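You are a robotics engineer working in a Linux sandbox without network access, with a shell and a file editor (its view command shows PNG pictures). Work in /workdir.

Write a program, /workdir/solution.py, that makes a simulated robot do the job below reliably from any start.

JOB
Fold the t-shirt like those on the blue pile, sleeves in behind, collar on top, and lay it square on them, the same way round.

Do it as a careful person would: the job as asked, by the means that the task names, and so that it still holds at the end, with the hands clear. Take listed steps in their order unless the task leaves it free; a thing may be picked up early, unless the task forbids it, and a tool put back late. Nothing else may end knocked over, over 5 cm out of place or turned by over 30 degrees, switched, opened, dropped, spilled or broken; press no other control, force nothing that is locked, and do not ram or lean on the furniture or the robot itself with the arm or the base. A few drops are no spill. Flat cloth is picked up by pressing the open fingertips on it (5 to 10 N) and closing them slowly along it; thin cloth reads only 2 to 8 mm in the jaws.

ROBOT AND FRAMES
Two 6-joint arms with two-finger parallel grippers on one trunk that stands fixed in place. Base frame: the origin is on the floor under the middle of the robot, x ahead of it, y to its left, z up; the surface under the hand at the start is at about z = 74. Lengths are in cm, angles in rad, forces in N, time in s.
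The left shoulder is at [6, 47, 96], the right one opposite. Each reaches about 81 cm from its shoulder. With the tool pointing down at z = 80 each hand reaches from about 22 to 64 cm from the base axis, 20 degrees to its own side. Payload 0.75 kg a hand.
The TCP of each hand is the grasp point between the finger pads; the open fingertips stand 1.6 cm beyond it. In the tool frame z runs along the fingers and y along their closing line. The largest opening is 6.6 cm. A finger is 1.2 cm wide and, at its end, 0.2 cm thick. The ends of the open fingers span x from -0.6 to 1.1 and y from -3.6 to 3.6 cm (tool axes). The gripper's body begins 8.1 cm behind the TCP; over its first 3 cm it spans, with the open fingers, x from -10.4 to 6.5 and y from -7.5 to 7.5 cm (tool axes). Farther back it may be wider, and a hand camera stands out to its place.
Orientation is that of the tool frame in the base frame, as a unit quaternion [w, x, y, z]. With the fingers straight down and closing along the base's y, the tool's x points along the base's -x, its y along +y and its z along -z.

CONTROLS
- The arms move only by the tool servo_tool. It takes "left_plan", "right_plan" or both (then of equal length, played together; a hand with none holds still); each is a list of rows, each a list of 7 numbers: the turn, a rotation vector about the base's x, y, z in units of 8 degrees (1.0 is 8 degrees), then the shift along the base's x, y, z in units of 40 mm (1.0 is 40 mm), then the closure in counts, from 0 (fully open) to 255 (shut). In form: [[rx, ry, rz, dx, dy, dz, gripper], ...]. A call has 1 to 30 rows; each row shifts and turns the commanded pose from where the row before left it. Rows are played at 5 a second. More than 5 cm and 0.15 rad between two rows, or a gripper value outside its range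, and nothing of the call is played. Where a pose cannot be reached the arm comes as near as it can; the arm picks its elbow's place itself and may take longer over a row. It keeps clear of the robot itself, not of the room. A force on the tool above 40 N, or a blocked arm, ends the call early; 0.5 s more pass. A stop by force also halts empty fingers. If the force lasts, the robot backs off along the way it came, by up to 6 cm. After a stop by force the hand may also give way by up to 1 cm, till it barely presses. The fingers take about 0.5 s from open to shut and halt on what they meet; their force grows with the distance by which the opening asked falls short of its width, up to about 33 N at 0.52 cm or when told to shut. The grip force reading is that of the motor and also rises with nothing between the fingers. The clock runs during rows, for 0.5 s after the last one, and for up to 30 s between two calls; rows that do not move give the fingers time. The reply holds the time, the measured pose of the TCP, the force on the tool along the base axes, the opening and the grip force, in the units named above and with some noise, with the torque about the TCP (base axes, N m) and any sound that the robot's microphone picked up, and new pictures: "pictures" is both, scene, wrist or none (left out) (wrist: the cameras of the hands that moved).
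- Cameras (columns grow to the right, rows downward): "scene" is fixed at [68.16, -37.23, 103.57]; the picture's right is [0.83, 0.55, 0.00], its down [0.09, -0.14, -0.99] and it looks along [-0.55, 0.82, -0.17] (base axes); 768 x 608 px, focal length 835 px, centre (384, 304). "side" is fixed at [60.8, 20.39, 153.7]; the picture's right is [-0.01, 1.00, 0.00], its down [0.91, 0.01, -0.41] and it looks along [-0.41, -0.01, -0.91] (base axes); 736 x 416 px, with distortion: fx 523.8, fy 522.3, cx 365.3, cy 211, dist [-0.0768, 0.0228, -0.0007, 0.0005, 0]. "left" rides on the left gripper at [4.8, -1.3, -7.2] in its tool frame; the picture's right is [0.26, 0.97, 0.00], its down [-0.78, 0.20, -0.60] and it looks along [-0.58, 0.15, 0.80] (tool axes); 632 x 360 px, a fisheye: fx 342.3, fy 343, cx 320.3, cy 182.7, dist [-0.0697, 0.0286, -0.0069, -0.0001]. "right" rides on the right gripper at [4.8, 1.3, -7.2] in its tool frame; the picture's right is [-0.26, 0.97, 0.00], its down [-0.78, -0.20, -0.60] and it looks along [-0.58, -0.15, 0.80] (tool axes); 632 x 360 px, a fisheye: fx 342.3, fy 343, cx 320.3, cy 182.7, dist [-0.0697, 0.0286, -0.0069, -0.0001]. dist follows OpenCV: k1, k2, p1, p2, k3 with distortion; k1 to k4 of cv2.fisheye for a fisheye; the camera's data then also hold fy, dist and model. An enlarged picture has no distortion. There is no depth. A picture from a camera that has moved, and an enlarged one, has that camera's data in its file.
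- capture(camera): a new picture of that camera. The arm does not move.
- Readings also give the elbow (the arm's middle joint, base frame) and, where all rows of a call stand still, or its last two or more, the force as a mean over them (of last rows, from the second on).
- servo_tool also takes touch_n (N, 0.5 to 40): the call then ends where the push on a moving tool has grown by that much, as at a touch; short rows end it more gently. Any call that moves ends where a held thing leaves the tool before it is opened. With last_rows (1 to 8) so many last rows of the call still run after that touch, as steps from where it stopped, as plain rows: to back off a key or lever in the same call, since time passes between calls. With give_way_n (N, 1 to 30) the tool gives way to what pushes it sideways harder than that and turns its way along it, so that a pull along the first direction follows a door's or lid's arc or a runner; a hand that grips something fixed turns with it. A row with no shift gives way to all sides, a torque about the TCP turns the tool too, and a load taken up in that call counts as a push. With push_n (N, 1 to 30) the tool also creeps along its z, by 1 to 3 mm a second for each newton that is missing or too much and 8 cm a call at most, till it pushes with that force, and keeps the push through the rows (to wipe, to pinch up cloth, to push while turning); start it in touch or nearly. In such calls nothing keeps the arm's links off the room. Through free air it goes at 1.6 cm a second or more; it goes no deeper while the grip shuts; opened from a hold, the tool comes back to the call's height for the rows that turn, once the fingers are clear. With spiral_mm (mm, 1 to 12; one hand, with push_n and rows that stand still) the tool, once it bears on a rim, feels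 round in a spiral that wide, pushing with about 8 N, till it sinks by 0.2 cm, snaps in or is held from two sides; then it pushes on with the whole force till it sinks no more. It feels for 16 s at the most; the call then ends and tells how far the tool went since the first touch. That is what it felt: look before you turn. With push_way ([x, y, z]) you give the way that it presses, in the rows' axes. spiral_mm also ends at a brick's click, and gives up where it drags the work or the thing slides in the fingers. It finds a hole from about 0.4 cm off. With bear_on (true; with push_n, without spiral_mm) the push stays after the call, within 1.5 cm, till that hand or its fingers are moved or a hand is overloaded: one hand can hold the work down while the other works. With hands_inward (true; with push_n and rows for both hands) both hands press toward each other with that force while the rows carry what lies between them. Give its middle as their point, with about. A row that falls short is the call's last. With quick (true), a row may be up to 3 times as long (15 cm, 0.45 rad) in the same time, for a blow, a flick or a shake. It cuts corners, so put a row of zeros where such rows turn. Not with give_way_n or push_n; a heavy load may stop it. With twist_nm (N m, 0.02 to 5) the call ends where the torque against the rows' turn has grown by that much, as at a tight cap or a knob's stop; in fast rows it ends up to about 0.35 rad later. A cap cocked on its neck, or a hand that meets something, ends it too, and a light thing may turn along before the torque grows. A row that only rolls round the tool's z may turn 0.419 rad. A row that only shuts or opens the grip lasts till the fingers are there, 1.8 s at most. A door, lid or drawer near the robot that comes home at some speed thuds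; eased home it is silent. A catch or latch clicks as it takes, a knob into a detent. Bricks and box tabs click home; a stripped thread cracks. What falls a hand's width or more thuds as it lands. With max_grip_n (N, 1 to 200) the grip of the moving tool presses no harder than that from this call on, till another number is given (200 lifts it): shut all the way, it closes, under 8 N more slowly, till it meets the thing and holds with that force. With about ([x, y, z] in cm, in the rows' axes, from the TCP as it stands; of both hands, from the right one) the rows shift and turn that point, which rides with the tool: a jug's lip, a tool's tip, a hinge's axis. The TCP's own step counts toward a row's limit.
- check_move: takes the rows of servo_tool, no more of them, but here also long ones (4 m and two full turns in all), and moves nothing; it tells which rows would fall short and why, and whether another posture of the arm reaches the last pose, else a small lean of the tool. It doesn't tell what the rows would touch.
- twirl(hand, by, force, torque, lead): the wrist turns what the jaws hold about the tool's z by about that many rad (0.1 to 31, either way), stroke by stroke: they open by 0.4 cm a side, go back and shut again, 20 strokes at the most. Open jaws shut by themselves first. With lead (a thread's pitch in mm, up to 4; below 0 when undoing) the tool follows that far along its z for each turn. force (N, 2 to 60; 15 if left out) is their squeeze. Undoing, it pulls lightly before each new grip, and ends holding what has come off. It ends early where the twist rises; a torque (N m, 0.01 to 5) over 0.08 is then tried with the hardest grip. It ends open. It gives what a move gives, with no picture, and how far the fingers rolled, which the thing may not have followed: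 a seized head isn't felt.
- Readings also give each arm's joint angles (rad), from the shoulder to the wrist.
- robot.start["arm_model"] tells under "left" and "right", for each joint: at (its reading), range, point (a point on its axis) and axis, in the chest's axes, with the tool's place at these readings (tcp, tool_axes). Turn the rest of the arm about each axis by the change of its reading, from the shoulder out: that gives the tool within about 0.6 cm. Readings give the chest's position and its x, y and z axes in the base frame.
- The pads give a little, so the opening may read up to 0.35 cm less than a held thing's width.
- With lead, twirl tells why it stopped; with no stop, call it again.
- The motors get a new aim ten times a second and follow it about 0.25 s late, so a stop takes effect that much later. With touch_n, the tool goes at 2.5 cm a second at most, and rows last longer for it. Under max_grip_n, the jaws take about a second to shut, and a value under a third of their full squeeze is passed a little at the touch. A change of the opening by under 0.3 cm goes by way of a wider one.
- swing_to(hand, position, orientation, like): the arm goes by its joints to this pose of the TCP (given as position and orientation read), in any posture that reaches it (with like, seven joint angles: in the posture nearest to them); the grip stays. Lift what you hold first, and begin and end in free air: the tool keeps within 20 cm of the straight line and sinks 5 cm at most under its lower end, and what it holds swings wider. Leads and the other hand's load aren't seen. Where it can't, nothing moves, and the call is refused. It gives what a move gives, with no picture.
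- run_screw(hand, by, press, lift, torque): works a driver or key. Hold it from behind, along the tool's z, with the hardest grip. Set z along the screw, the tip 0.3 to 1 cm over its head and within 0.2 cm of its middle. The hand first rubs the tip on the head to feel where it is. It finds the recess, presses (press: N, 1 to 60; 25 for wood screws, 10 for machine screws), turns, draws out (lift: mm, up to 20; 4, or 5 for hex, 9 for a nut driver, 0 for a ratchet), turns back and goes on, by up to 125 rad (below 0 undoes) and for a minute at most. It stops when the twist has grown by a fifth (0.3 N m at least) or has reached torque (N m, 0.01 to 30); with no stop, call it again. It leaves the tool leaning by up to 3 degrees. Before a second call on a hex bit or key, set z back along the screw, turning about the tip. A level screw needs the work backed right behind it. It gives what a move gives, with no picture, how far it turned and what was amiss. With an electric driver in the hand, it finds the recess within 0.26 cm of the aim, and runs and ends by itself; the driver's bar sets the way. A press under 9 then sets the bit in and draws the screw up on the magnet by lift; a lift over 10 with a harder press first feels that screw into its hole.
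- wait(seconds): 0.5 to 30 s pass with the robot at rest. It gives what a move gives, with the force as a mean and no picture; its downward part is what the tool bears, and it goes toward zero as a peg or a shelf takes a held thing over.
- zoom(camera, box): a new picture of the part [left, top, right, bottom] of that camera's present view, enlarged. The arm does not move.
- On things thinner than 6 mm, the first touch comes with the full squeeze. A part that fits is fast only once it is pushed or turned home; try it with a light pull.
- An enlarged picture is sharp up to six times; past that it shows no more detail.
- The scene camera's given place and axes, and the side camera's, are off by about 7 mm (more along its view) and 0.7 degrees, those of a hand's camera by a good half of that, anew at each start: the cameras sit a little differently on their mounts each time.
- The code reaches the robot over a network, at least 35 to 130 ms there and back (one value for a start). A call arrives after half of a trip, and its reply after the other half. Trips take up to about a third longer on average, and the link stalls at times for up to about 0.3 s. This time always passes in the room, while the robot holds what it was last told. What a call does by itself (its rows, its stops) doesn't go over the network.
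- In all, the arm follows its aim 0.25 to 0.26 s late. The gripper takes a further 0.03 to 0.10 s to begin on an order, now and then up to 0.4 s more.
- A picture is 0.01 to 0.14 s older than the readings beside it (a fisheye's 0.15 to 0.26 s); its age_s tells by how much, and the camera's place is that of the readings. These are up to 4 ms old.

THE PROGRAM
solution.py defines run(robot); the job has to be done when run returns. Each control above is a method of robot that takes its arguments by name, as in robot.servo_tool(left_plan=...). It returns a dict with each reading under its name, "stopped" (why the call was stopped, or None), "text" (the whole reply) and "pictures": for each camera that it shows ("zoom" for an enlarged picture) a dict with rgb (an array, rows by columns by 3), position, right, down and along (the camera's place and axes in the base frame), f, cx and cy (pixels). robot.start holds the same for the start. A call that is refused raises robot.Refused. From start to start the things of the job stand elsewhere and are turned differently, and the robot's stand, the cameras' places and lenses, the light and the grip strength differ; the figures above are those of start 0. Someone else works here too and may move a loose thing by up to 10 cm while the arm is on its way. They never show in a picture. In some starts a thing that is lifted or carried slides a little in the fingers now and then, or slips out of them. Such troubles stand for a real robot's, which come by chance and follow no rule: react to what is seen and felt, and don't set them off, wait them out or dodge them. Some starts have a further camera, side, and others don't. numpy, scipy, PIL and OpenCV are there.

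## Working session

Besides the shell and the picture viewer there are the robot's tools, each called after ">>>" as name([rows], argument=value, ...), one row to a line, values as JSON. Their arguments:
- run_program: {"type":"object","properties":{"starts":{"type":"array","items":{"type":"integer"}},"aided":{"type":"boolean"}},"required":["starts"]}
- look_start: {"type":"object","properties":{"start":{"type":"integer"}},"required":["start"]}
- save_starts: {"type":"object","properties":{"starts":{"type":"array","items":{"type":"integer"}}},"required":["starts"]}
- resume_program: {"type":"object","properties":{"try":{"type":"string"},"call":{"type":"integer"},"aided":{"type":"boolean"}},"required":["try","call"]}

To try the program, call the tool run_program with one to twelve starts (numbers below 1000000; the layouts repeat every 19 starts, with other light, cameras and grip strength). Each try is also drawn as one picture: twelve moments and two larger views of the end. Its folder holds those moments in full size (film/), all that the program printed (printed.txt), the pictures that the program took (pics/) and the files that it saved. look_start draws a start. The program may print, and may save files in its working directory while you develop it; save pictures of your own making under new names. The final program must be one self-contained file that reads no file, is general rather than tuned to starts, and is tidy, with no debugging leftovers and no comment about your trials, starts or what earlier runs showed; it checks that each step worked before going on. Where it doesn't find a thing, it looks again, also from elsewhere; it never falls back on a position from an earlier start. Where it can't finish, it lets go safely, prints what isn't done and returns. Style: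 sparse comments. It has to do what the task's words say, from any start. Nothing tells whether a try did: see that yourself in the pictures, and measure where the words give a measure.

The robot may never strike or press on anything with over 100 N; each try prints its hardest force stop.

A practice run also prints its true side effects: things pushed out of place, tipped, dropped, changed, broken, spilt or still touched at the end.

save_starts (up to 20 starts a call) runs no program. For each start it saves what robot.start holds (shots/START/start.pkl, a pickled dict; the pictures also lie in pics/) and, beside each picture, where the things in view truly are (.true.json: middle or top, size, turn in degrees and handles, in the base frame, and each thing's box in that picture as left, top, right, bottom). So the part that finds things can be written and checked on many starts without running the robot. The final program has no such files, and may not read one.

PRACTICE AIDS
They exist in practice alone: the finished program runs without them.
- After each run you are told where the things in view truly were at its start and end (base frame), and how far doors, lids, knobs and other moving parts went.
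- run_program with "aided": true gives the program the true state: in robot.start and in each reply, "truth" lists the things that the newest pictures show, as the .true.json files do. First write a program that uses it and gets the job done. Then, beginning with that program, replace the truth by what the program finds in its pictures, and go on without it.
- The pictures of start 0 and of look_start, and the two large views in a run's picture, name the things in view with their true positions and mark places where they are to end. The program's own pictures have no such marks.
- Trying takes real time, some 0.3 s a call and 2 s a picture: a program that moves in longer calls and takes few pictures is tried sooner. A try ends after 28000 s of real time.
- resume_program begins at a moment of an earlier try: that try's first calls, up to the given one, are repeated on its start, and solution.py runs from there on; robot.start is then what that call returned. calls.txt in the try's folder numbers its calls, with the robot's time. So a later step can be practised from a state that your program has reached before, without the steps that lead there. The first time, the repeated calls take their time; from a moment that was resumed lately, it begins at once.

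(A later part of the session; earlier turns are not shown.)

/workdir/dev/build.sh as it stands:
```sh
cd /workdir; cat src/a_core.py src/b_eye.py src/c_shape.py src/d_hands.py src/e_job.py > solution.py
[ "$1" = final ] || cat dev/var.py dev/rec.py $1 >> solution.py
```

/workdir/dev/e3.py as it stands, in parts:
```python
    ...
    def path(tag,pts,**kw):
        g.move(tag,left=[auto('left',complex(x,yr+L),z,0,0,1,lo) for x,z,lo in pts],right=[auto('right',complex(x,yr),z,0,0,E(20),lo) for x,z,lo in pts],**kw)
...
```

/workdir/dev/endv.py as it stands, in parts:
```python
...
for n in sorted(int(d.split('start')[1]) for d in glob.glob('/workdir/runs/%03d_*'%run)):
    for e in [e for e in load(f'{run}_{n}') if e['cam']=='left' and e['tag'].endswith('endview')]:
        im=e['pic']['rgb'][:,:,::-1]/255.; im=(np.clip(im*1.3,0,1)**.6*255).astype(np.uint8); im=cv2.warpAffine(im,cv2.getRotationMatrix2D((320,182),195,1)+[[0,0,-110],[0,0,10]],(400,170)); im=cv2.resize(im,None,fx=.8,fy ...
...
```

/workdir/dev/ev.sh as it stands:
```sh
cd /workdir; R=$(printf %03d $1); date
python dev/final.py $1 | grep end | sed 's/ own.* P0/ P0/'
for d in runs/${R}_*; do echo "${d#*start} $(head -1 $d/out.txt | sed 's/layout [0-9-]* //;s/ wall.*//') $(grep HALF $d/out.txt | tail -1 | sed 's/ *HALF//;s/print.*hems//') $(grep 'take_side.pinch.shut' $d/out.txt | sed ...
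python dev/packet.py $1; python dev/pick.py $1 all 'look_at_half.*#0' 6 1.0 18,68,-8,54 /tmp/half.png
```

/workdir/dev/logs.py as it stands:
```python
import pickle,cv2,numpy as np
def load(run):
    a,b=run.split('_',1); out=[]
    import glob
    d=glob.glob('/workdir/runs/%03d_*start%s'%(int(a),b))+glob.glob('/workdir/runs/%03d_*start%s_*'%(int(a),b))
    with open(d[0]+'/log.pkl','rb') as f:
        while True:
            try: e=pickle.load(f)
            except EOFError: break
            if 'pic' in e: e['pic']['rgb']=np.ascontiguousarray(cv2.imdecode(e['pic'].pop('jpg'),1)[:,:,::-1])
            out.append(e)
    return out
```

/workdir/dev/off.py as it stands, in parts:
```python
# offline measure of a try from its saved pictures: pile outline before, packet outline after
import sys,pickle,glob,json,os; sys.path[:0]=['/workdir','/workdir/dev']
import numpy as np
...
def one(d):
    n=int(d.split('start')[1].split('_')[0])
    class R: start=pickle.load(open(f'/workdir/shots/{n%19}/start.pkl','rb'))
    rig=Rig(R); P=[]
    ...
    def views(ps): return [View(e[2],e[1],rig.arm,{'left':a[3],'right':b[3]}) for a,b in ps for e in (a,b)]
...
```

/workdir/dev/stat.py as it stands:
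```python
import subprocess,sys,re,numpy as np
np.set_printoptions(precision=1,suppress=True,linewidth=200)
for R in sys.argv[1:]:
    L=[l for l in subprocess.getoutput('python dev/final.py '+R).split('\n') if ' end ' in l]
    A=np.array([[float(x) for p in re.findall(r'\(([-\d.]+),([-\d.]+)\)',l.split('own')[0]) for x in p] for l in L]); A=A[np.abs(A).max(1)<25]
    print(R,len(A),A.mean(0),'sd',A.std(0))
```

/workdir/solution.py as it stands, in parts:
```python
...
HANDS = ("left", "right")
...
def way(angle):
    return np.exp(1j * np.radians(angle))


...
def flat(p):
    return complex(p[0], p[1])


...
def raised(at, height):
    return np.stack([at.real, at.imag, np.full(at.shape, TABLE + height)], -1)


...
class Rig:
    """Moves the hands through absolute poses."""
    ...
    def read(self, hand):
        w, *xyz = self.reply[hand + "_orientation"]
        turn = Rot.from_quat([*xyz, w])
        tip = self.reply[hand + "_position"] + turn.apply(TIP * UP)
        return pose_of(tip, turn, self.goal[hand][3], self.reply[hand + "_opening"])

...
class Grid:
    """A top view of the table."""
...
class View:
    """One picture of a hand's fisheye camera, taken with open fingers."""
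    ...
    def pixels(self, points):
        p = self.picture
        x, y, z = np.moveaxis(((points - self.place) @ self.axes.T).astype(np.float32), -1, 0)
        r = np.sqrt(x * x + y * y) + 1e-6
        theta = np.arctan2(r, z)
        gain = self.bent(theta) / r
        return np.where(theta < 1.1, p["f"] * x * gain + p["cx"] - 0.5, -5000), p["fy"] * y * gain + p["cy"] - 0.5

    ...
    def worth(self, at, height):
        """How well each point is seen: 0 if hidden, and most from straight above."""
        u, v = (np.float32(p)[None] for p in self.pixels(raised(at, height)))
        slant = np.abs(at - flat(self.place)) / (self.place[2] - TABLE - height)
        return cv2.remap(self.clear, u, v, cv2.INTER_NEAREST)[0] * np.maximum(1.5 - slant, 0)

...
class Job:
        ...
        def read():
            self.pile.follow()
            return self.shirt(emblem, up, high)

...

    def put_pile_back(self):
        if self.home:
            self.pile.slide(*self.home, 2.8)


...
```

>>> run_program(starts=[209,210,218,219,224,227,230,231,232,233,234,236], aided=true)

```text
start 209: the program ran to its end; ended at 239 s after 179 calls; force stops 0; side effects: none; picture: runs/031_start209/film.png
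truly, at the start (base frame, cm): blue work t-shirt middle [47.1, 19.2, 74.7], its own corners (two of the hem, then the upper outer ends) [[48.1, 29.9, 76.7], [31.4, 47.8, 74.2], [40.4, 10.3, 77.1], [58.8, -0.5, 76.2]], the middle of its top edge [42.9, -10.5, 74.2], 67% lying open
truly, at the end (base frame, cm): blue work t-shirt middle [41.7, -42.3, 79.2], its own corners (two of the hem, then the upper outer ends) [[55.4, -39.1, 78.4], [44.1, -46.0, 79.7], [45.9, -37.0, 78.0], [48.5, -46.0, 79.6]], the middle of its top edge [61.4, -45.3, 78.1], 30% lying open
truly, parts that move: mailer left inner wall turns from 90 (shut) to 0 (open) degrees: -0 at the start, -0 to -0 on the way, -0 at the end; mailer left wall top turns from 90 (shut) to 0 (open) degrees: -0 at the start, -0 to -0 on the way, -0 at the end; mailer left outer wall turns from 90 (shut) to 0 (open) degrees: -0 at the start, -0 to -0 on the way, -0 at the end; mailer left front ear turns from 90 (shut) to 0 (open) degrees: -0 at the start, -0 to -0 on the way, -0 at the end; mailer front wall turns from 90 (shut) to 0 (open) degrees: 0 at the start, 0 to 0 on the way, 0 at the end

start 210: the program ran to its end; ended at 242 s after 179 calls; force stops 0; side effects: none; picture: runs/031_start210/film.png
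truly, at the start (base frame, cm): blue work t-shirt middle [51.6, 13.3, 74.7], its own corners (two of the hem, then the upper outer ends) [[51.1, 23.9, 76.7], [31.9, 39.3, 74.2], [46.3, 3.5, 77.1], [66.1, -4.6, 76.2]], the middle of its top edge [51.7, -16.8, 74.2], 67% lying open
truly, at the end (base frame, cm): blue work t-shirt middle [50.4, -42.7, 79.0], its own corners (two of the hem, then the upper outer ends) [[65.3, -38.5, 78.1], [61.7, -43.9, 78.1], [53.3, -39.4, 78.0], [55.4, -47.0, 79.6]], the middle of its top edge [69.4, -44.4, 78.1], 30% lying open; folded blue t-shirt middle [52.2, -41.8, 76.9], turned -98.0 degrees; folded blue t-shirt middle [53.0, -42.4, 74.9], turned -101.0 degrees
truly, parts that move: mailer left inner wall turns from 90 (shut) to 0 (open) degrees: -0 at the start, -0 to -0 on the way, -0 at the end; mailer left outer wall turns from 90 (shut) to 0 (open) degrees: -0 at the start, -0 to -0 on the way, -0 at the end; mailer left front ear turns from 90 (shut) to 0 (open) degrees: -0 at the start, -0 to -0 on the way, -0 at the end; mailer left lid wing turns from 90 (shut) to 0 (open) degrees: 0 at the start, 0 to 0 on the way, 0 at the end

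start 218: the program ran to its end; ended at 244 s after 174 calls; force stops 1, the hardest at 40 N; side effects: none; picture: runs/031_start218/film.png
truly, at the start (base frame, cm): blue work t-shirt middle [47.0, 15.9, 74.7], its own corners (two of the hem, then the upper outer ends) [[48.0, 26.6, 76.7], [31.4, 44.6, 74.2], [40.3, 7.1, 77.1], [58.6, -3.9, 76.2]], the middle of its top edge [42.7, -13.8, 74.2], 68% lying open
truly, at the end (base frame, cm): blue work t-shirt middle [43.2, -46.4, 79.2], its own corners (two of the hem, then the upper outer ends) [[54.1, -35.6, 78.1], [51.3, -42.1, 78.4], [43.2, -42.6, 78.0], [43.9, -44.8, 78.8]], the middle of its top edge [61.3, -40.9, 78.1], 30% lying open; folded blue t-shirt middle [45.5, -44.9, 76.9], turned -69.0 degrees
truly, parts that move: mailer left inner wall turns from 90 (shut) to 0 (open) degrees: -0 at the start, -0 to -0 on the way, -0 at the end; mailer left wall top turns from 90 (shut) to 0 (open) degrees: -0 at the start, -0 to -0 on the way, -0 at the end; mailer left outer wall turns from 90 (shut) to 0 (open) degrees: -0 at the start, -0 to -0 on the way, -0 at the end; mailer left front ear turns from 90 (shut) to 0 (open) degrees: -0 at the start, -0 to -0 on the way, -0 at the end; mailer left lid wing turns from 90 (shut) to 0 (open) degrees: 0 at the start, 0 to 0 on the way, 0 at the end

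start 219: the program ran to its end; ended at 258 s after 182 calls; force stops 0; side effects: none; picture: runs/031_start219/film.png
truly, at the start (base frame, cm): blue work t-shirt middle [44.3, 10.8, 74.7], its own corners (two of the hem, then the upper outer ends) [[43.9, 21.5, 76.7], [25.1, 37.2, 74.2], [38.8, 1.1, 77.1], [58.4, -7.3, 76.2]], the middle of its top edge [43.9, -19.3, 74.2], 67% lying open; folded blue t-shirt middle [40.2, -42.9, 76.9], turned -90.0 degrees; folded blue t-shirt middle [40.7, -43.7, 74.9], turned -93.0 degrees
truly, at the end (base frame, cm): blue work t-shirt middle [38.3, -45.1, 79.0], its own corners (two of the hem, then the upper outer ends) [[53.2, -36.8, 78.1], [48.3, -43.2, 78.7], [39.9, -40.6, 78.0], [43.5, -46.9, 78.9]], the middle of its top edge [56.6, -44.7, 78.1], 29% lying open; folded blue t-shirt middle [41.3, -44.6, 76.9], turned -87.0 degrees; folded blue t-shirt middle [41.5, -44.2, 74.9], turned -91.0 degrees
truly, parts that move: mailer left inner wall turns from 90 (shut) to 0 (open) degrees: -0 at the start, -0 to -0 on the way, -0 at the end; mailer left front ear turns from 90 (shut) to 0 (open) degrees: -0 at the start, -0 to -0 on the way, -0 at the end

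start 224: the program ran to its end; ended at 240 s after 169 calls; force stops 0; side effects: none; picture: runs/031_start224/film.png
truly, at the start (base frame, cm): blue work t-shirt middle [47.8, 13.0, 74.7], its own corners (two of the hem, then the upper outer ends) [[46.4, 23.6, 76.7], [25.9, 37.2, 74.2], [43.4, 2.8, 77.1], [63.8, -3.5, 76.2]], the middle of its top edge [50.6, -16.9, 74.2], 67% lying open
truly, at the end (base frame, cm): blue work t-shirt middle [39.7, -50.0, 79.2], its own corners (two of the hem, then the upper outer ends) [[47.4, -35.7, 78.7], [44.3, -42.6, 78.0], [39.7, -44.9, 78.0], [45.9, -51.2, 79.7]], the middle of its top edge [58.3, -47.0, 78.1], 28% lying open
truly, parts that move: mailer left inner wall turns from 90 (shut) to 0 (open) degrees: -0 at the start, -0 to -0 on the way, -0 at the end; mailer left front ear turns from 90 (shut) to 0 (open) degrees: -0 at the start, -0 to -0 on the way, -0 at the end; mailer back wall turns from 90 (shut) to 0 (open) degrees: -0 at the start, -0 to -0 on the way, -0 at the end; mailer left outer wall turns from 90 (shut) to 0 (open) degrees: -0 at the start, -0 to -0 on the way, -0 at the end; mailer left lid wing turns from 90 (shut) to 0 (open) degrees: 0 at the start, 0 to 0 on the way, 0 at the end

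start 227: the program ran to its end; ended at 221 s after 157 calls; force stops 0; side effects: none; picture: runs/031_start227/film.png
truly, at the start (base frame, cm): blue work t-shirt middle [47.7, 16.0, 74.7], its own corners (two of the hem, then the upper outer ends) [[47.0, 26.7, 76.7], [27.5, 41.7, 74.2], [42.6, 6.2, 77.1], [62.6, -1.5, 76.2]], the middle of its top edge [48.5, -14.0, 74.2], 67% lying open
truly, at the end (base frame, cm): blue work t-shirt middle [40.2, -42.7, 79.1], its own corners (two of the hem, then the upper outer ends) [[52.6, -36.7, 78.1], [50.5, -41.5, 79.2], [42.6, -40.1, 78.0], [37.6, -33.8, 78.0]], the middle of its top edge [59.3, -41.9, 78.1], 30% lying open
truly, parts that move: mailer left inner wall turns from 90 (shut) to 0 (open) degrees: -0 at the start, -0 to -0 on the way, -0 at the end; mailer left wall top turns from 90 (shut) to 0 (open) degrees: -0 at the start, -0 to -0 on the way, -0 at the end; mailer left outer wall turns from 90 (shut) to 0 (open) degrees: -0 at the start, -0 to -0 on the way, -0 at the end; mailer left front ear turns from 90 (shut) to 0 (open) degrees: -0 at the start, -0 to -0 on the way, -0 at the end; mailer front wall turns from 90 (shut) to 0 (open) degrees: 0 at the start, 0 to 0 on the way, 0 at the end

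start 230: the program ran to its end; ended at 264 s after 172 calls; force stops 0; side effects: none; picture: runs/031_start230/film.png
truly, at the start (base frame, cm): blue work t-shirt middle [47.2, 14.1, 74.7], its own corners (two of the hem, then the upper outer ends) [[46.3, 24.8, 76.7], [26.6, 39.4, 74.2], [42.3, 4.2, 77.1], [62.4, -3.1, 76.2]], the middle of its top edge [48.6, -15.9, 74.2], 67% lying open; folded blue t-shirt middle [50.6, -40.5, 76.9], turned -81.0 degrees
truly, at the end (base frame, cm): blue work t-shirt middle [48.5, -41.6, 79.0], its own corners (two of the hem, then the upper outer ends) [[62.1, -30.5, 78.1], [56.2, -39.0, 78.2], [48.0, -35.4, 78.2], [58.7, -40.4, 79.2]], the middle of its top edge [66.9, -40.0, 78.1], 29% lying open
truly, parts that move: mailer left inner wall turns from 90 (shut) to 0 (open) degrees: -0 at the start, -0 to -0 on the way, -0 at the end

start 231: the program ran to its end; ended at 255 s after 175 calls; force stops 0; side effects: none; picture: runs/031_start231/film.png
truly, at the start (base frame, cm): blue work t-shirt middle [51.9, 12.0, 74.7], its own corners (two of the hem, then the upper outer ends) [[50.5, 22.6, 76.7], [30.2, 36.4, 74.2], [47.4, 1.9, 77.1], [67.8, -4.5, 76.2]], the middle of its top edge [54.6, -17.9, 74.2], 67% lying open; folded blue t-shirt middle [42.6, -43.8, 76.9], turned -98.0 degrees
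truly, at the end (base frame, cm): blue work t-shirt middle [40.6, -46.1, 79.0], its own corners (two of the hem, then the upper outer ends) [[56.9, -41.3, 78.1], [50.7, -47.7, 78.1], [42.9, -41.9, 78.0], [44.0, -49.2, 79.4]], the middle of its top edge [58.6, -47.9, 78.1], 30% lying open; folded blue t-shirt middle [42.2, -45.1, 76.9], turned -96.0 degrees
truly, parts that move: mailer left inner wall turns from 90 (shut) to 0 (open) degrees: -0 at the start, -0 to -0 on the way, -0 at the end; mailer left wall top turns from 90 (shut) to 0 (open) degrees: -0 at the start, -0 to -0 on the way, -0 at the end; mailer left outer wall turns from 90 (shut) to 0 (open) degrees: -0 at the start, -0 to -0 on the way, -0 at the end; mailer left front ear turns from 90 (shut) to 0 (open) degrees: -0 at the start, -0 to -0 on the way, -0 at the end

start 232: the program ran to its end; ended at 247 s after 176 calls; force stops 0; side effects: none; picture: runs/031_start232/film.png
truly, at the start (base frame, cm): blue work t-shirt middle [41.7, 17.2, 74.7], its own corners (two of the hem, then the upper outer ends) [[41.6, 27.9, 76.7], [23.0, 43.9, 74.2], [36.1, 7.6, 77.1], [55.6, -1.2, 76.2]], the middle of its top edge [40.9, -12.9, 74.2], 67% lying open; folded blue t-shirt middle [46.6, -41.7, 76.9], turned -91.0 degrees
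truly, at the end (base frame, cm): blue work t-shirt middle [42.8, -43.3, 79.0], its own corners (two of the hem, then the upper outer ends) [[55.1, -38.2, 78.1], [53.0, -44.6, 78.7], [46.3, -37.9, 78.0], [51.3, -44.7, 80.0]], the middle of its top edge [61.9, -42.1, 78.1], 30% lying open; folded blue t-shirt middle [45.6, -42.4, 76.9], turned -87.0 degrees
truly, parts that move: mailer left inner wall turns from 90 (shut) to 0 (open) degrees: -0 at the start, -0 to -0 on the way, -0 at the end; mailer left wall top turns from 90 (shut) to 0 (open) degrees: -0 at the start, -0 to -0 on the way, -0 at the end; mailer left outer wall turns from 90 (shut) to 0 (open) degrees: -0 at the start, -0 to -0 on the way, -0 at the end; mailer left back ear turns from 90 (shut) to 0 (open) degrees: 0 at the start, 0 to 0 on the way, 0 at the end; mailer left front ear turns from 90 (shut) to 0 (open) degrees: -0 at the start, -0 to -0 on the way, -0 at the end

start 233: the program ran to its end; ended at 247 s after 180 calls; force stops 0; side effects: none; picture: runs/031_start233/film.png
truly, at the start (base frame, cm): blue work t-shirt middle [47.9, 11.4, 74.7], its own corners (two of the hem, then the upper outer ends) [[49.0, 22.1, 76.7], [32.5, 40.2, 74.2], [41.1, 2.6, 77.1], [59.4, -8.5, 76.2]], the middle of its top edge [43.3, -18.3, 74.2], 67% lying open
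truly, at the end (base frame, cm): blue work t-shirt middle [43.6, -42.5, 79.1], its own corners (two of the hem, then the upper outer ends) [[57.4, -36.0, 78.1], [53.8, -43.2, 78.1], [47.0, -36.5, 78.9], [49.5, -43.4, 79.9]], the middle of its top edge [62.1, -46.5, 78.1], 30% lying open; folded blue t-shirt middle [44.3, -42.8, 76.9], turned -98.0 degrees
truly, parts that move: mailer left inner wall turns from 90 (shut) to 0 (open) degrees: -0 at the start, -0 to -0 on the way, -0 at the end; mailer left wall top turns from 90 (shut) to 0 (open) degrees: -0 at the start, -0 to -0 on the way, -0 at the end; mailer left outer wall turns from 90 (shut) to 0 (open) degrees: -0 at the start, -0 to -0 on the way, -0 at the end; mailer left front ear turns from 90 (shut) to 0 (open) degrees: -0 at the start, -0 to -0 on the way, -0 at the end

start 234: the program ran to its end; ended at 295 s after 216 calls; force stops 0; side effects: none; picture: runs/031_start234/film.png
truly, at the start (base frame, cm): blue work t-shirt middle [50.5, 10.0, 74.7], its own corners (two of the hem, then the upper outer ends) [[50.5, 20.7, 76.7], [32.3, 37.0, 74.2], [44.7, 0.5, 77.1], [64.0, -8.6, 76.2]], the middle of its top edge [49.1, -20.0, 74.2], 67% lying open
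truly, at the end (base frame, cm): blue work t-shirt middle [49.5, -46.6, 79.0], its own corners (two of the hem, then the upper outer ends) [[63.2, -44.3, 78.3], [60.0, -49.7, 78.4], [51.5, -42.8, 78.0], [55.5, -49.5, 79.1]], the middle of its top edge [68.9, -47.7, 78.1], 29% lying open; folded blue t-shirt middle [52.6, -46.2, 76.9], turned -93.0 degrees; folded blue t-shirt middle [53.3, -47.1, 74.9], turned -97.0 degrees
truly, parts that move: mailer left inner wall turns from 90 (shut) to 0 (open) degrees: -0 at the start, -0 to -0 on the way, -0 at the end; mailer left wall top turns from 90 (shut) to 0 (open) degrees: -0 at the start, -0 to -0 on the way, -0 at the end; mailer left outer wall turns from 90 (shut) to 0 (open) degrees: -0 at the start, -0 to -0 on the way, -0 at the end; mailer left lid wing turns from 90 (shut) to 0 (open) degrees: 0 at the start, 0 to 0 on the way, 0 at the end; mailer left front ear turns from 90 (shut) to 0 (open) degrees: -0 at the start, -0 to -0 on the way, -0 at the end

start 236: the program ran to its end; ended at 244 s after 171 calls; force stops 0; side effects: none; picture: runs/031_start236/film.png
truly, at the start (base frame, cm): blue work t-shirt middle [49.6, 12.6, 74.7], its own corners (two of the hem, then the upper outer ends) [[48.9, 23.3, 76.7], [29.5, 38.3, 74.2], [44.5, 2.8, 77.1], [64.4, -4.9, 76.2]], the middle of its top edge [50.3, -17.4, 74.2], 67% lying open
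truly, at the end (base frame, cm): blue work t-shirt middle [42.0, -43.8, 79.1], its own corners (two of the hem, then the upper outer ends) [[57.7, -39.8, 78.1], [52.9, -44.8, 78.9], [43.8, -40.8, 78.0], [46.6, -45.9, 79.8]], the middle of its top edge [59.9, -47.3, 78.1], 29% lying open; folded blue t-shirt middle [43.8, -44.2, 76.9], turned -100.0 degrees
truly, parts that move: mailer left inner wall turns from 90 (shut) to 0 (open) degrees: -0 at the start, -0 to -0 on the way, -0 at the end
```

```bash
cd /workdir && sh dev/build.sh final; sh dev/ev.sh 31; python dev/stat.py 22 23 31; grep -h -B1 'STOP stopped' runs/031_*/out.txt | cut -c1-170; cp /tmp/packet.png /tmp/packet_true.png; python dev/off.py 31
```

```text
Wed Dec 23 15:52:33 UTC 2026
 209  end (14.7,14.2) (-19.0,12.4) (-19.3,-15.4) (15.0,-13.7) neck (16.2,-1.0) z0.2 top 4.1 P0 15.2/-31 P1 0.4/4
 210  end (15.6,13.1) (-17.8,11.9) (-17.0,-15.0) (17.0,-13.7) neck (17.4,-0.2) z0.2 top 4.2 P0 0.4/2 P1 0.3/3
 218  end (15.2,12.3) (-17.1,13.3) (-18.6,-14.5) (14.9,-14.0) neck (16.2,-1.9) z0.2 top 4.1 P0 0.0/0 P1 1.5/1
 219  end (13.8,14.2) (-18.1,13.7) (-19.1,-14.9) (14.7,-13.2) neck (15.3,-0.9) z0.2 top 3.6 P0 0.9/2 P1 2.0/3
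 224  end (12.9,13.9) (-17.4,11.7) (-19.4,-14.3) (16.4,-11.9) neck (15.8,-1.2) z0.2 top 4.6 P0 11.7/-26 P1 1.6/3
 227  end (14.0,13.6) (-17.4,12.7) (-17.9,-14.8) (17.6,-13.3) neck (17.3,-1.0) z0.2 top 4.1 P0 0.0/0 P1 2.1/3
 230  end (14.2,15.6) (-16.5,12.9) (-19.0,-14.3) (15.9,-12.8) neck (16.3,-2.2) z0.2 top 3.5 P0 0.0/0 P1 0.7/3
 231  end (15.3,13.3) (-15.4,13.5) (-18.2,-15.6) (16.1,-14.6) neck (16.6,-1.1) z0.2 top 3.6 P0 18.0/-34 P1 1.4/2
 232  end (14.7,14.8) (-19.5,11.9) (-18.6,-15.4) (16.1,-13.4) neck (16.3,-0.6) z0.2 top 3.8 P0 17.9/-57 P1 1.2/4
 233  end (15.5,14.3) (-16.6,13.3) (-16.3,-14.2) (17.5,-12.2) neck (18.1,-1.2) z0.2 top 4.5 P0 0.0/0 P1 1.0/7
 234  end (15.8,13.2) (-19.0,12.7) (-19.8,-13.5) (14.6,-13.9) neck (16.4,-0.6) z0.2 top 3.4 P0 0.5/2 P1 1.0/3
 236  end (14.3,14.8) (-16.7,14.1) (-18.3,-13.4) (16.2,-12.5) neck (16.4,-0.3) z0.2 top 3.5 P0 0.0/0 P1 1.2/4
209 None below 14.7 skew 1.1 [13.2+23.4j 14.8-22.9j] l0.68 r0.65 
210 None below 14.5 skew -1.2 [15.6+21.8j 13.2-24.6j] l0.64 r0.69 
218 None below 14.0 skew -2.5 [14.5+21.8j 15. -23.7j] l0.69 r0.62 
 STOP stopped in row 28 (right hand): the force on the tool passed its limit at 40 N (the readings are from after the stop); the commanded pose is n
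 TROUBLE slide.stroke.stroke.glide.glide._t ('a move was stopped: stopped in row 28 (right hand): the force on the tool passed its limit at 40 N (th
219 None below 13.4 skew 0.0 [16.2+21.7j 16.1-24.6j] l0.43 r0.7 l0.65 
224 None below 12.5 skew -6.1 [13. +15.4j 14.9-27.1j] l0.8 r0.42 r0.53 
227 None below 13.9 skew -1.1 [15.3+21.6j 14.2-25.j ] l0.75 r0.87 
230 None below 14.4 skew 0.0 [15.5+22.3j 13.6-25.1j] l0.43 r0.7 l0.62 
231 None below 13.1 skew -0.9 [17.2+20.7j 14.3-25.4j] l0.34 r0.65 l0.65 
232 None below 14.5 skew 0.7 [14. +21.j 14.5-22.6j] l0.61 r0.64 
233 None below 13.8 skew -5.4 [13.4+19.4j 14.8-25.4j] l0.26 r0.81 l0.67 
234 None below 14.6 skew 1.2 [14.3+19.3j 14.5-22.1j] l0.76 r0.76 
236 None below 13.0 skew 0.6 [17.3+22.j 18.3-23.j] l0.61 r0.72 
22 11 [ 14.4  15.  -17.5  13.8 -18.7 -14.6  16.1 -13.3  16.6   0.1] sd [0.9 0.8 1.  1.  0.8 0.6 0.9 0.5 0.9 0.6]
23 8 [ 15.2  14.5 -16.6  13.9 -17.8 -14.4  16.6 -13.3  17.3  -0.6] sd [0.9 1.  0.9 1.7 0.8 1.  1.7 1.4 0.9 1.1]
31 12 [ 14.7  13.9 -17.5  12.8 -18.5 -14.6  16.  -13.3  16.5  -1. ] sd [0.8 0.9 1.2 0.7 1.  0.7 1.  0.8 0.7 0.6]
86 slide.stroke.stroke.glide.glide t=122/1324 r p=[ 30.3 -30.6   1.4] yaw=40 ln=5 err=[-0.3 -0.4  0.7] F=[ 0. -0. -1.] op=6.59
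   STOP stopped in row 28 (right hand): the force on the tool passed its limit at 40 N (the readings are from after the stop); the commanded pose is now the measured one 
209 beyond collar/fold/left/right  -0.7   1.6   0.0   0.7  fold L/M/R 18.7 19.1 20.4  size 38.7 x 29.3 turn  0.2  hull [17.  19.8 14.2 14.7]
210 beyond collar/fold/left/right  -0.0  -0.4  -0.1   0.8  fold L/M/R 17.9 17.9 18.0  size 37.2 x 29.3 turn  0.5  hull [17.9 17.8 14.  14.9]
218 beyond collar/fold/left/right  -1.7   0.7   0.1   0.7  fold L/M/R 17.8 18.7 18.8  size 36.6 x 29.4 turn  0.0  hull [16.1 18.9 14.2 14.7]
219 beyond collar/fold/left/right  -1.8   0.7   0.4   0.5  fold L/M/R 18.4 18.6 19.3  size 36.3 x 29.6 turn  0.0  hull [16.1 19.  14.3 14.6]
224 beyond collar/fold/left/right  -0.6   1.3  -0.1   0.0  fold L/M/R 17.3 18.4 19.7  size 38.2 x 28.8 turn  1.6  hull [16.8 19.5 13.9 14.1]
227 beyond collar/fold/left/right  -0.5  -0.2   0.8   0.0  fold L/M/R 18.0 17.9 18.4  size 36.9 x 29.6 turn  0.2  hull [17.6 18.  14.8 14. ]
230 beyond collar/fold/left/right  -0.7   0.6   0.6  -0.3  fold L/M/R 17.3 18.0 19.3  size 38.4 x 28.1 turn  2.7  hull [17.1 18.9 14.4 13.6]
231 beyond collar/fold/left/right  -0.4  -0.2   0.6   1.1  fold L/M/R 17.7 18.0 18.2  size 36.7 x 30.4 turn -1.5  hull [17.4 18.1 14.6 15.2]
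232 beyond collar/fold/left/right  -0.6   1.3   0.4   0.5  fold L/M/R 19.1 19.0 20.0  size 39.0 x 29.0 turn  1.6  hull [17.3 19.6 14.4 14.5]
233 beyond collar/fold/left/right   0.8  -0.8   1.1   0.3  fold L/M/R 17.1 17.8 16.7  size 37.5 x 30.1 turn  0.9  hull [18.6 17.2 15.  14.3]
234 beyond collar/fold/left/right  -0.4   1.7   0.1  -0.9  fold L/M/R 18.8 19.4 20.3  size 39.0 x 27.9 turn  0.0  hull [17.4 19.7 14.2 13.3]
236 beyond collar/fold/left/right  -0.8  -0.3   1.0  -0.5  fold L/M/R 17.6 18.2 18.6  size 36.6 x 29.2 turn -1.0  hull [17.  18.1 15.1 13.4]
```

View /tmp/packet_true.png

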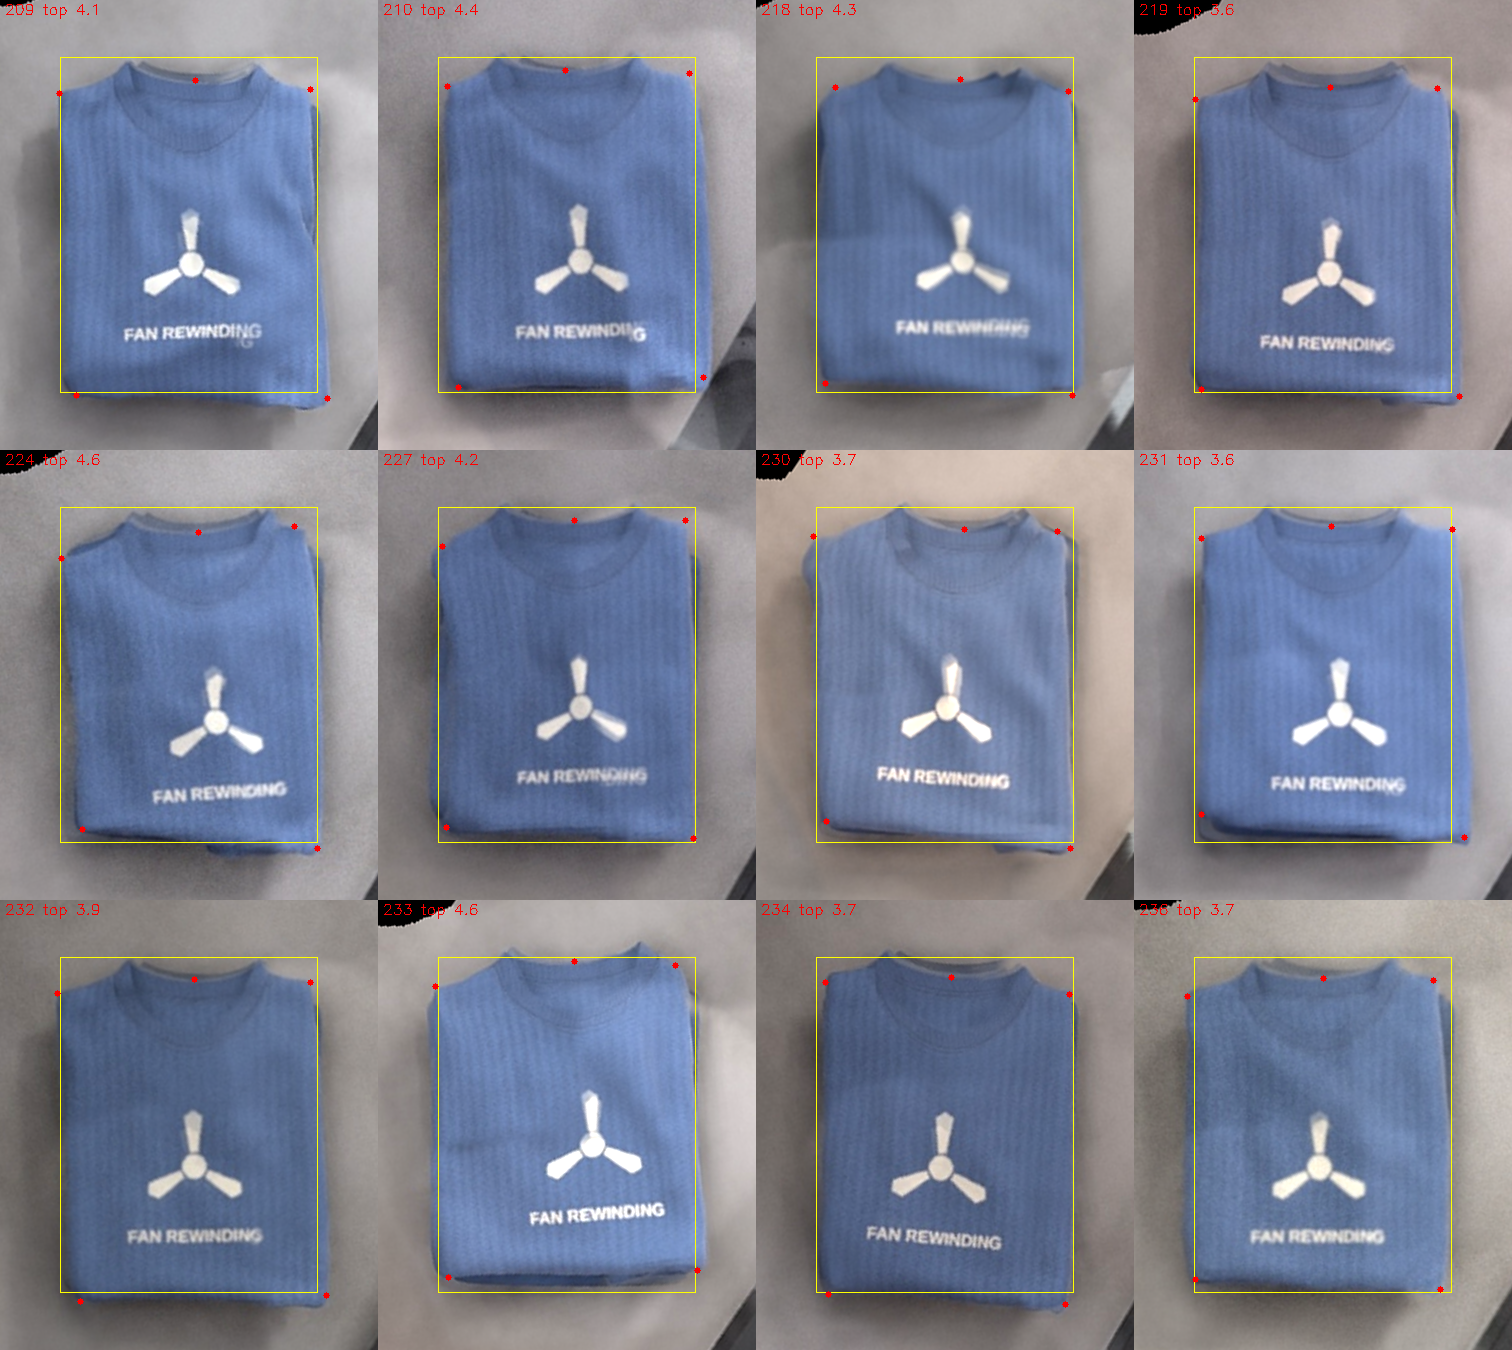

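```bash
cd /workdir && for r in 014 015 016 017 021 022 023 031; do f=$(ls -d runs/${r}_* | head -1); echo "$r $(grep -h -m1 '(half + 11)' $f/solution.py | sed 's/.*carry//' | cut -c1-130)"; grep -h -m1 'ahead = ' $f/solution.py | cut -c1-130; python dev/stat.py $((10#$r)) 2>/dev/null; done; for r in 21 22 23 31; do python dev/final.py $r | grep ' end' | sed 's/ own.*//' ; done > /tmp/ends.txt; python - <<'EOF'
import re,glob,numpy as np
np.set_printoptions(precision=2,suppress=True,linewidth=200)
import subprocess
X=[]
for R in (17,21,22,23,31):
    for l in subprocess.getoutput(f'python dev/final.py {R}').split('\n'):
        if ' end ' not in l: continue
        n=int(l.split()[0]); A=[float(x) for p in re.findall(r'\(([-\d.]+),([-\d.]+)\)',l.split('own')[0]) for x in p]
        if max(map(abs,A))>23: continue
        t=open(f'runs/{R:03d}_start{n}/out.txt').read()
        h=re.findall(r'HALF below ([-\d.]+) skew ([-\d.]+)',t)[-1]
        s=re.findall(r'SIDE fold ([-\d.]+) shoulder ([-\d.]+) hem ([-\d.]+) pinch \[ *([-\d.]+) +([-\d.]+)',t)
        X.append([R,n,*map(float,h),*(map(float,s[-1]) if s else [np.nan]*5),*A])
X=np.array(X); names='below skew fold sh hem pl pr SLa SLl FLa FLl FRa FRl SRa SRl Na Nl'.split(); D=dict(zip(names,X[:,2:].T)); 
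D['FR-FL']=D['FRa']-D['FLa']; D['SR-SL']=D['SRa']-D['SLa']; D['SR-FR']=D['SRa']-D['FRa']; D['SL-FL']=D['SLa']-D['FLa']; D['N-FR']=D['Na']-D['FRa']
for k in ['FRa','FLa','SRa','SLa','Na','Nl','FR-FL','SR-SL','SR-FR','SL-FL','N-FR']:
    M=np.c_[np.ones(len(X)),D['below']-14,D['skew']]; c,*_=np.linalg.lstsq(M,D[k],rcond=None)
    print(k.ljust(6),'const/below/skew',c,'sd %.2f -> %.2f'%(D[k].std(),(D[k]-M@c).std()),'resid by run',np.array([(D[k]-M@c)[X[:,0]==R].mean() for R in(17,21,22,23,31)]))
print(len(X),D['below'].mean(),D['below'].std(),D['skew'].mean(),D['skew'].std())
EOF
```

```text
014 (hold, over((-0.8, 2 * half + 5), (-0.8 - 1j * (half + 11), 2 * half - 2.5)), step=3.5)
        ahead = (left + right + shirt.below - self.flat.extent(1)) / 2
14 8 [ 14.3  14.2 -17.2  14.2 -18.2 -13.8  14.8 -13.5  15.6   0.2] sd [1.2 0.9 1.1 0.8 1.4 0.8 0.8 0.6 0.6 0.7]
015 (hold, over((-0.8, 2 * half + 5), (-0.8 - 1j * (half + 11), 2 * half - 2.5)), step=3.5)
        ahead = (left + right + shirt.below - self.flat.extent(1)) / 2 + 0.4
15 12 [ 14.7  14.8 -17.4  13.7 -18.2 -14.4  14.7 -14.1  15.9  -0.1] sd [0.6 0.9 1.1 0.9 1.1 1.  1.3 0.9 0.8 1. ]
016 
        ahead = (left + right + shirt.below - self.flat.extent(1)) / 2 + 0.4
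16 9 [ 14.4  14.3 -17.4  13.5 -18.2 -13.   15.4 -13.1  16.   -0.4] sd [0.7 0.8 0.8 0.7 0.8 1.3 0.6 0.8 0.4 0.7]
017 
        ahead = (left + right + shirt.below - self.flat.extent(1)) / 2 + 0.4
17 10 [ 14.1  14.6 -17.4  13.8 -17.8 -14.5  15.7 -13.3  16.   -0. ] sd [0.9 1.  0.7 1.1 1.  1.  1.3 1.2 0.9 0.8]
021 (hold, over((-0.8, 2 * half + 5), (-0.8 - 1j * (half + 11), 2 * half - 3)), step=3.5)
        ahead = (left + right + shirt.below - self.flat.extent(1)) / 2 + 0.4
21 12 [ 15.   14.9 -17.8  14.3 -19.2 -13.7  15.7 -12.9  15.7  -0.5] sd [0.8 1.  0.9 1.5 1.5 1.1 1.2 1.2 1.4 0.7]
022 (hold, over((-0.8, 2 * half + 5), (-0.8 - 1j * (half + 11), 2 * half - 3)), step=3.5)
        ahead = (left + right + shirt.below - self.flat.extent(1)) / 2 + 0.4
22 11 [ 14.4  15.  -17.5  13.8 -18.7 -14.6  16.1 -13.3  16.6   0.1] sd [0.9 0.8 1.  1.  0.8 0.6 0.9 0.5 0.9 0.6]
023 (hold, over((-0.8, 2 * half + 5), (-0.8 - 1j * (half + 11), 2 * half - 3)), step=3.5)
        ahead = (left + right + shirt.below - self.flat.extent(1)) / 2 + 0.4
23 8 [ 15.2  14.5 -16.6  13.9 -17.8 -14.4  16.6 -13.3  17.3  -0.6] sd [0.9 1.  0.9 1.7 0.8 1.  1.7 1.4 0.9 1.1]
031 (hold, over((-0.8, 2 * half + 5), (-0.8 - 1j * (half + 11), 2 * half - 3)), step=3.5)
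        ahead = (left + right + shirt.below - self.flat.extent(1)) / 2 + 0.4
31 12 [ 14.7  13.9 -17.5  12.8 -18.5 -14.6  16.  -13.3  16.5  -1. ] sd [0.8 0.9 1.2 0.7 1.  0.7 1.  0.8 0.7 0.6]
FRa    const/below/skew [-18.41  -0.56   0.01] sd 1.20 -> 1.15 resid by run [ 0.59 -0.49 -0.31  0.59 -0.11]
FLa    const/below/skew [-17.51  -0.63  -0.06] sd 1.03 -> 0.91 resid by run [-0.08 -0.03 -0.21  0.71 -0.19]
SRa    const/below/skew [15.53  0.33 -0.3 ] sd 1.25 -> 1.10 resid by run [-0.25 -0.28 -0.17  0.71  0.17]
SLa    const/below/skew [14.85  0.44  0.12] sd 0.93 -> 0.81 resid by run [-0.46  0.05 -0.1   0.6   0.02]
Na     const/below/skew [16.17 -0.14 -0.12] sd 1.14 -> 1.10 resid by run [-0.39 -0.57  0.1   0.92  0.19]
Nl     const/below/skew [-0.32 -0.03  0.07] sd 0.86 -> 0.85 resid by run [ 0.38 -0.1   0.56 -0.16 -0.62]
FR-FL  const/below/skew [-0.9   0.07  0.07] sd 1.46 -> 1.45 resid by run [ 0.67 -0.46 -0.09 -0.13  0.08]
SR-SL  const/below/skew [ 0.68 -0.11 -0.43] sd 1.59 -> 1.30 resid by run [ 0.21 -0.34 -0.07  0.11  0.15]
SR-FR  const/below/skew [33.94  0.89 -0.31] sd 1.20 -> 0.97 resid by run [-0.84  0.21  0.14  0.12  0.28]
SL-FL  const/below/skew [32.36  1.07  0.19] sd 1.30 -> 0.91 resid by run [-0.38  0.09  0.11 -0.11  0.21]
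N-FR   const/below/skew [34.59  0.42 -0.13] sd 1.03 -> 0.98 resid by run [-0.98 -0.08  0.41  0.33  0.3 ]
53 13.99622641509434 0.6558768476644397 -1.4849056603773587 2.0781337987337722
```

```bash
cd /workdir && for r in 016 017; do f=$(ls -d runs/${r}_* | head -1); echo == $r; sed -n '/def fold_sides/,/def pat/p' $f/solution.py | tail -14 | cut -c1-190; grep -A3 '^V=' $f/solution.py | cut -c1-400; done; for r in 009 010 011 012 013; do f=$(ls -d runs/${r}_* | head -1); echo "$r $(grep -h -m1 '(half + 1[0-9]\|(half + V' $f/solution.py | sed 's/.*carry//' | cut -c1-170)"; python dev/stat.py $((10#$r)) 2>/dev/null; done
```

```text
== 016

        hold = Hold(self.rig, right - left + V["stretch2"], 18)
        middle, heading, *_ = hold.station
        self.hands.carry(hold, [(middle + 2j, heading, 12, 0)])
        hold.twist["left"] += V["curl"]
        self.hands.carry(hold, [(middle + 3j, heading, 30, 0), (44 + 4j, 50, 48, 0), (46, 80, 50, 0)]
                         + over((1j * (half + 6), 2 * half + 10)), pause=3)
        self.hands.carry(hold, over((-0.8, 2 * half + 5), (-0.8 - 1j * (half + V["d_l"]), 2 * half + V["d_h"])), step=3.5)
        hold.twist["left"] -= V["curl"]
        self.hands.carry(hold, over((-1j * (half + V["r_l"]), 2 * half + V["r_h"]), (1j * (landing - 3), 5), (1j * landing, 1.5)), step=3.5)
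        self.hands.nudge(HANDS, 1j * pile.up, opening=2.5, least=3)
        self.hands.rise(HANDS, 4j * pile.up)

    def pat(self):
V=dict(stretch=3.8,tw=0,brush=1,drag=15.5,f_in=2.3,h_in=2.5,stretch2=2.5,curl=-15,pat_in=4,pat_z=.5,pat_lean=-20,d_l=11,d_h=-2.5,r_l=-1,r_h=-1)
A=dict(d_l=9,d_h=-5,r_l=-4,r_h=-5)
B=dict(d_l=13,d_h=-7,r_l=-5,r_h=-7)
VARIANTS={
== 017

        hold = Hold(self.rig, right - left + V["stretch2"], 18)
        middle, heading, *_ = hold.station
        self.hands.carry(hold, [(middle + 2j, heading, 12, 0)])
        hold.twist["left"] += V["curl"]
        self.hands.carry(hold, [(middle + 3j, heading, 30, 0), (44 + 4j, 50, 48, 0), (46, 80, 50, 0)]
                         + over((1j * (half + 6), 2 * half + 10)), pause=3)
        self.hands.carry(hold, over((-0.8, 2 * half + 5), (-0.8 - 1j * (half + V["d_l"]), 2 * half + V["d_h"])), step=3.5)
        hold.twist["left"] -= V["curl"]
        self.hands.carry(hold, over((-1j * (half + V["r_l"]), 2 * half + V["r_h"]), (1j * (landing - 3), 5), (1j * landing, 1.5)), step=3.5)
        self.hands.nudge(HANDS, 1j * pile.up, opening=2.5, least=3)
        self.hands.rise(HANDS, 4j * pile.up)

    def pat(self):
V=dict(stretch=3.8,tw=0,brush=1,drag=15.5,f_in=2.3,h_in=2.5,stretch2=2.5,curl=-10,pat_in=4,pat_z=.5,pat_lean=-20,d_l=11,d_h=-3,r_l=-1,r_h=-1,dx=24.5,dz=6,pat2=0,bite=3.5)
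VARIANTS={
0:dict(bite=4.5),
1:dict(pat2=1),
009 
010 
10 0 [nan nan nan nan nan nan nan nan nan nan] sd [nan nan nan nan nan nan nan nan nan nan]
011 
11 8 [ 14.2  13.  -15.7  11.3 -18.4 -11.   16.  -12.2  15.9  -2.1] sd [1.6 1.  2.2 0.8 1.7 1.4 1.4 1.9 1.  1.6]
012         line = 1j * (half + V["wide"])
12 11 [ 12.8  14.1 -15.6  14.4 -18.2 -13.   14.3 -13.2  14.4  -2.3] sd [1.9 1.4 0.9 1.8 2.  1.5 1.6 1.6 0.9 1.6]
013 
13 9 [ 14.   14.1 -17.7  13.3 -18.2 -12.5  16.1 -13.   16.    0.1] sd [0.6 1.3 1.  1.1 1.3 1.  1.6 1.1 1.4 1.2]
```

```bash
cd /workdir && cat > dev/ends.py <<'EOF'
# single-view close-ups of the two ends of the packet
import sys,pickle,glob; sys.path[:0]=['/workdir','/workdir/dev']
import numpy as np
from solution import *
from logs import load
rows=[]
for run in map(int,sys.argv[1:]):
  for d in sorted(glob.glob('/workdir/runs/%03d_*'%run),key=lambda d:int(d.split('start')[1])):
    n=int(d.split('start')[1]); A=load(f'{run}_{n}'); L=[e for e in A if e['cam'] in HANDS and 'grow' in e['tag']][-8:]
    if not L: continue
    class R: start=pickle.load(open(f'/workdir/shots/{n%19}/start.pkl','rb'))
    rig=Rig(R); views=[]
    for h in HANDS: rig.arm[h].errors=L[-1]['errors'][h]
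    for e in L:
        rig.reply=e['read']; rig.goal=e['goal']; views.append(View(e['pic'],e['cam'],rig.arm,{h:rig.read(h) for h in HANDS}))
    P=[t for e in A if 'put_pile' not in e['tag'] and e['n']<=L[-1]['n'] for t in e['truth'] or [] if 'folded blue' in t['name'] and t['centre'][2]>76]
    c,up=flat(P[-1]['centre']),way(P[-1]['yaw']+90); k=14; ims=[]
    for lo,hi,spot in((10-18j,21+9j,17-11j),(-23-18j,-14+9j,-19-10j)):
        g=Grid(lo,hi,k); s=np.array([c+(spot+o)*up for o in(0,4j,-4j,10j)]); want=c+(spot+np.sign(spot.real)*5)*up
        v=min(views,key=lambda v:abs(flat(v.place)-want)+100*(v.worth(s,5)==0).mean())
        u,w=v.pixels(raised(c+g.cells*up,4.6)); im=cv2.remap(v.picture['rgb'],np.float32(u),np.float32(w),cv2.INTER_CUBIC).astype(np.float32)
        im=im+1.5*(im-cv2.GaussianBlur(im,(0,0),7)); ims.append(np.clip(im*150/np.median(im[...,2]),0,255).astype(np.uint8)[::-1,::-1,::-1]); ims.append(ims[-1][:3]*0)
    im=np.ascontiguousarray(np.vstack(ims+[ims[0][:8]*0])); cv2.putText(im,str(n),(4,14),0,.5,(0,0,255),1); rows.append(im)
while len(rows)%4: rows.append(rows[0]*0)
cv2.imwrite('/tmp/ends.png',np.vstack([np.hstack(rows[i:i+4]) for i in range(0,len(rows),4)]))
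EOF
python dev/ends.py 31
```

```text
/workdir/dev/ends.py:22: RuntimeWarning: divide by zero encountered in divide
  im=im+1.5*(im-cv2.GaussianBlur(im,(0,0),7)); ims.append(np.clip(im*150/np.median(im[...,2]),0,255).astype(np.uint8)[::-1,::-1,::-1]); ims.append(ims[-1][:3]*0)
/workdir/dev/ends.py:22: RuntimeWarning: invalid value encountered in divide
  im=im+1.5*(im-cv2.GaussianBlur(im,(0,0),7)); ims.append(np.clip(im*150/np.median(im[...,2]),0,255).astype(np.uint8)[::-1,::-1,::-1]); ims.append(ims[-1][:3]*0)
/workdir/dev/ends.py:22: RuntimeWarning: invalid value encountered in cast
  im=im+1.5*(im-cv2.GaussianBlur(im,(0,0),7)); ims.append(np.clip(im*150/np.median(im[...,2]),0,255).astype(np.uint8)[::-1,::-1,::-1]); ims.append(ims[-1][:3]*0)
```

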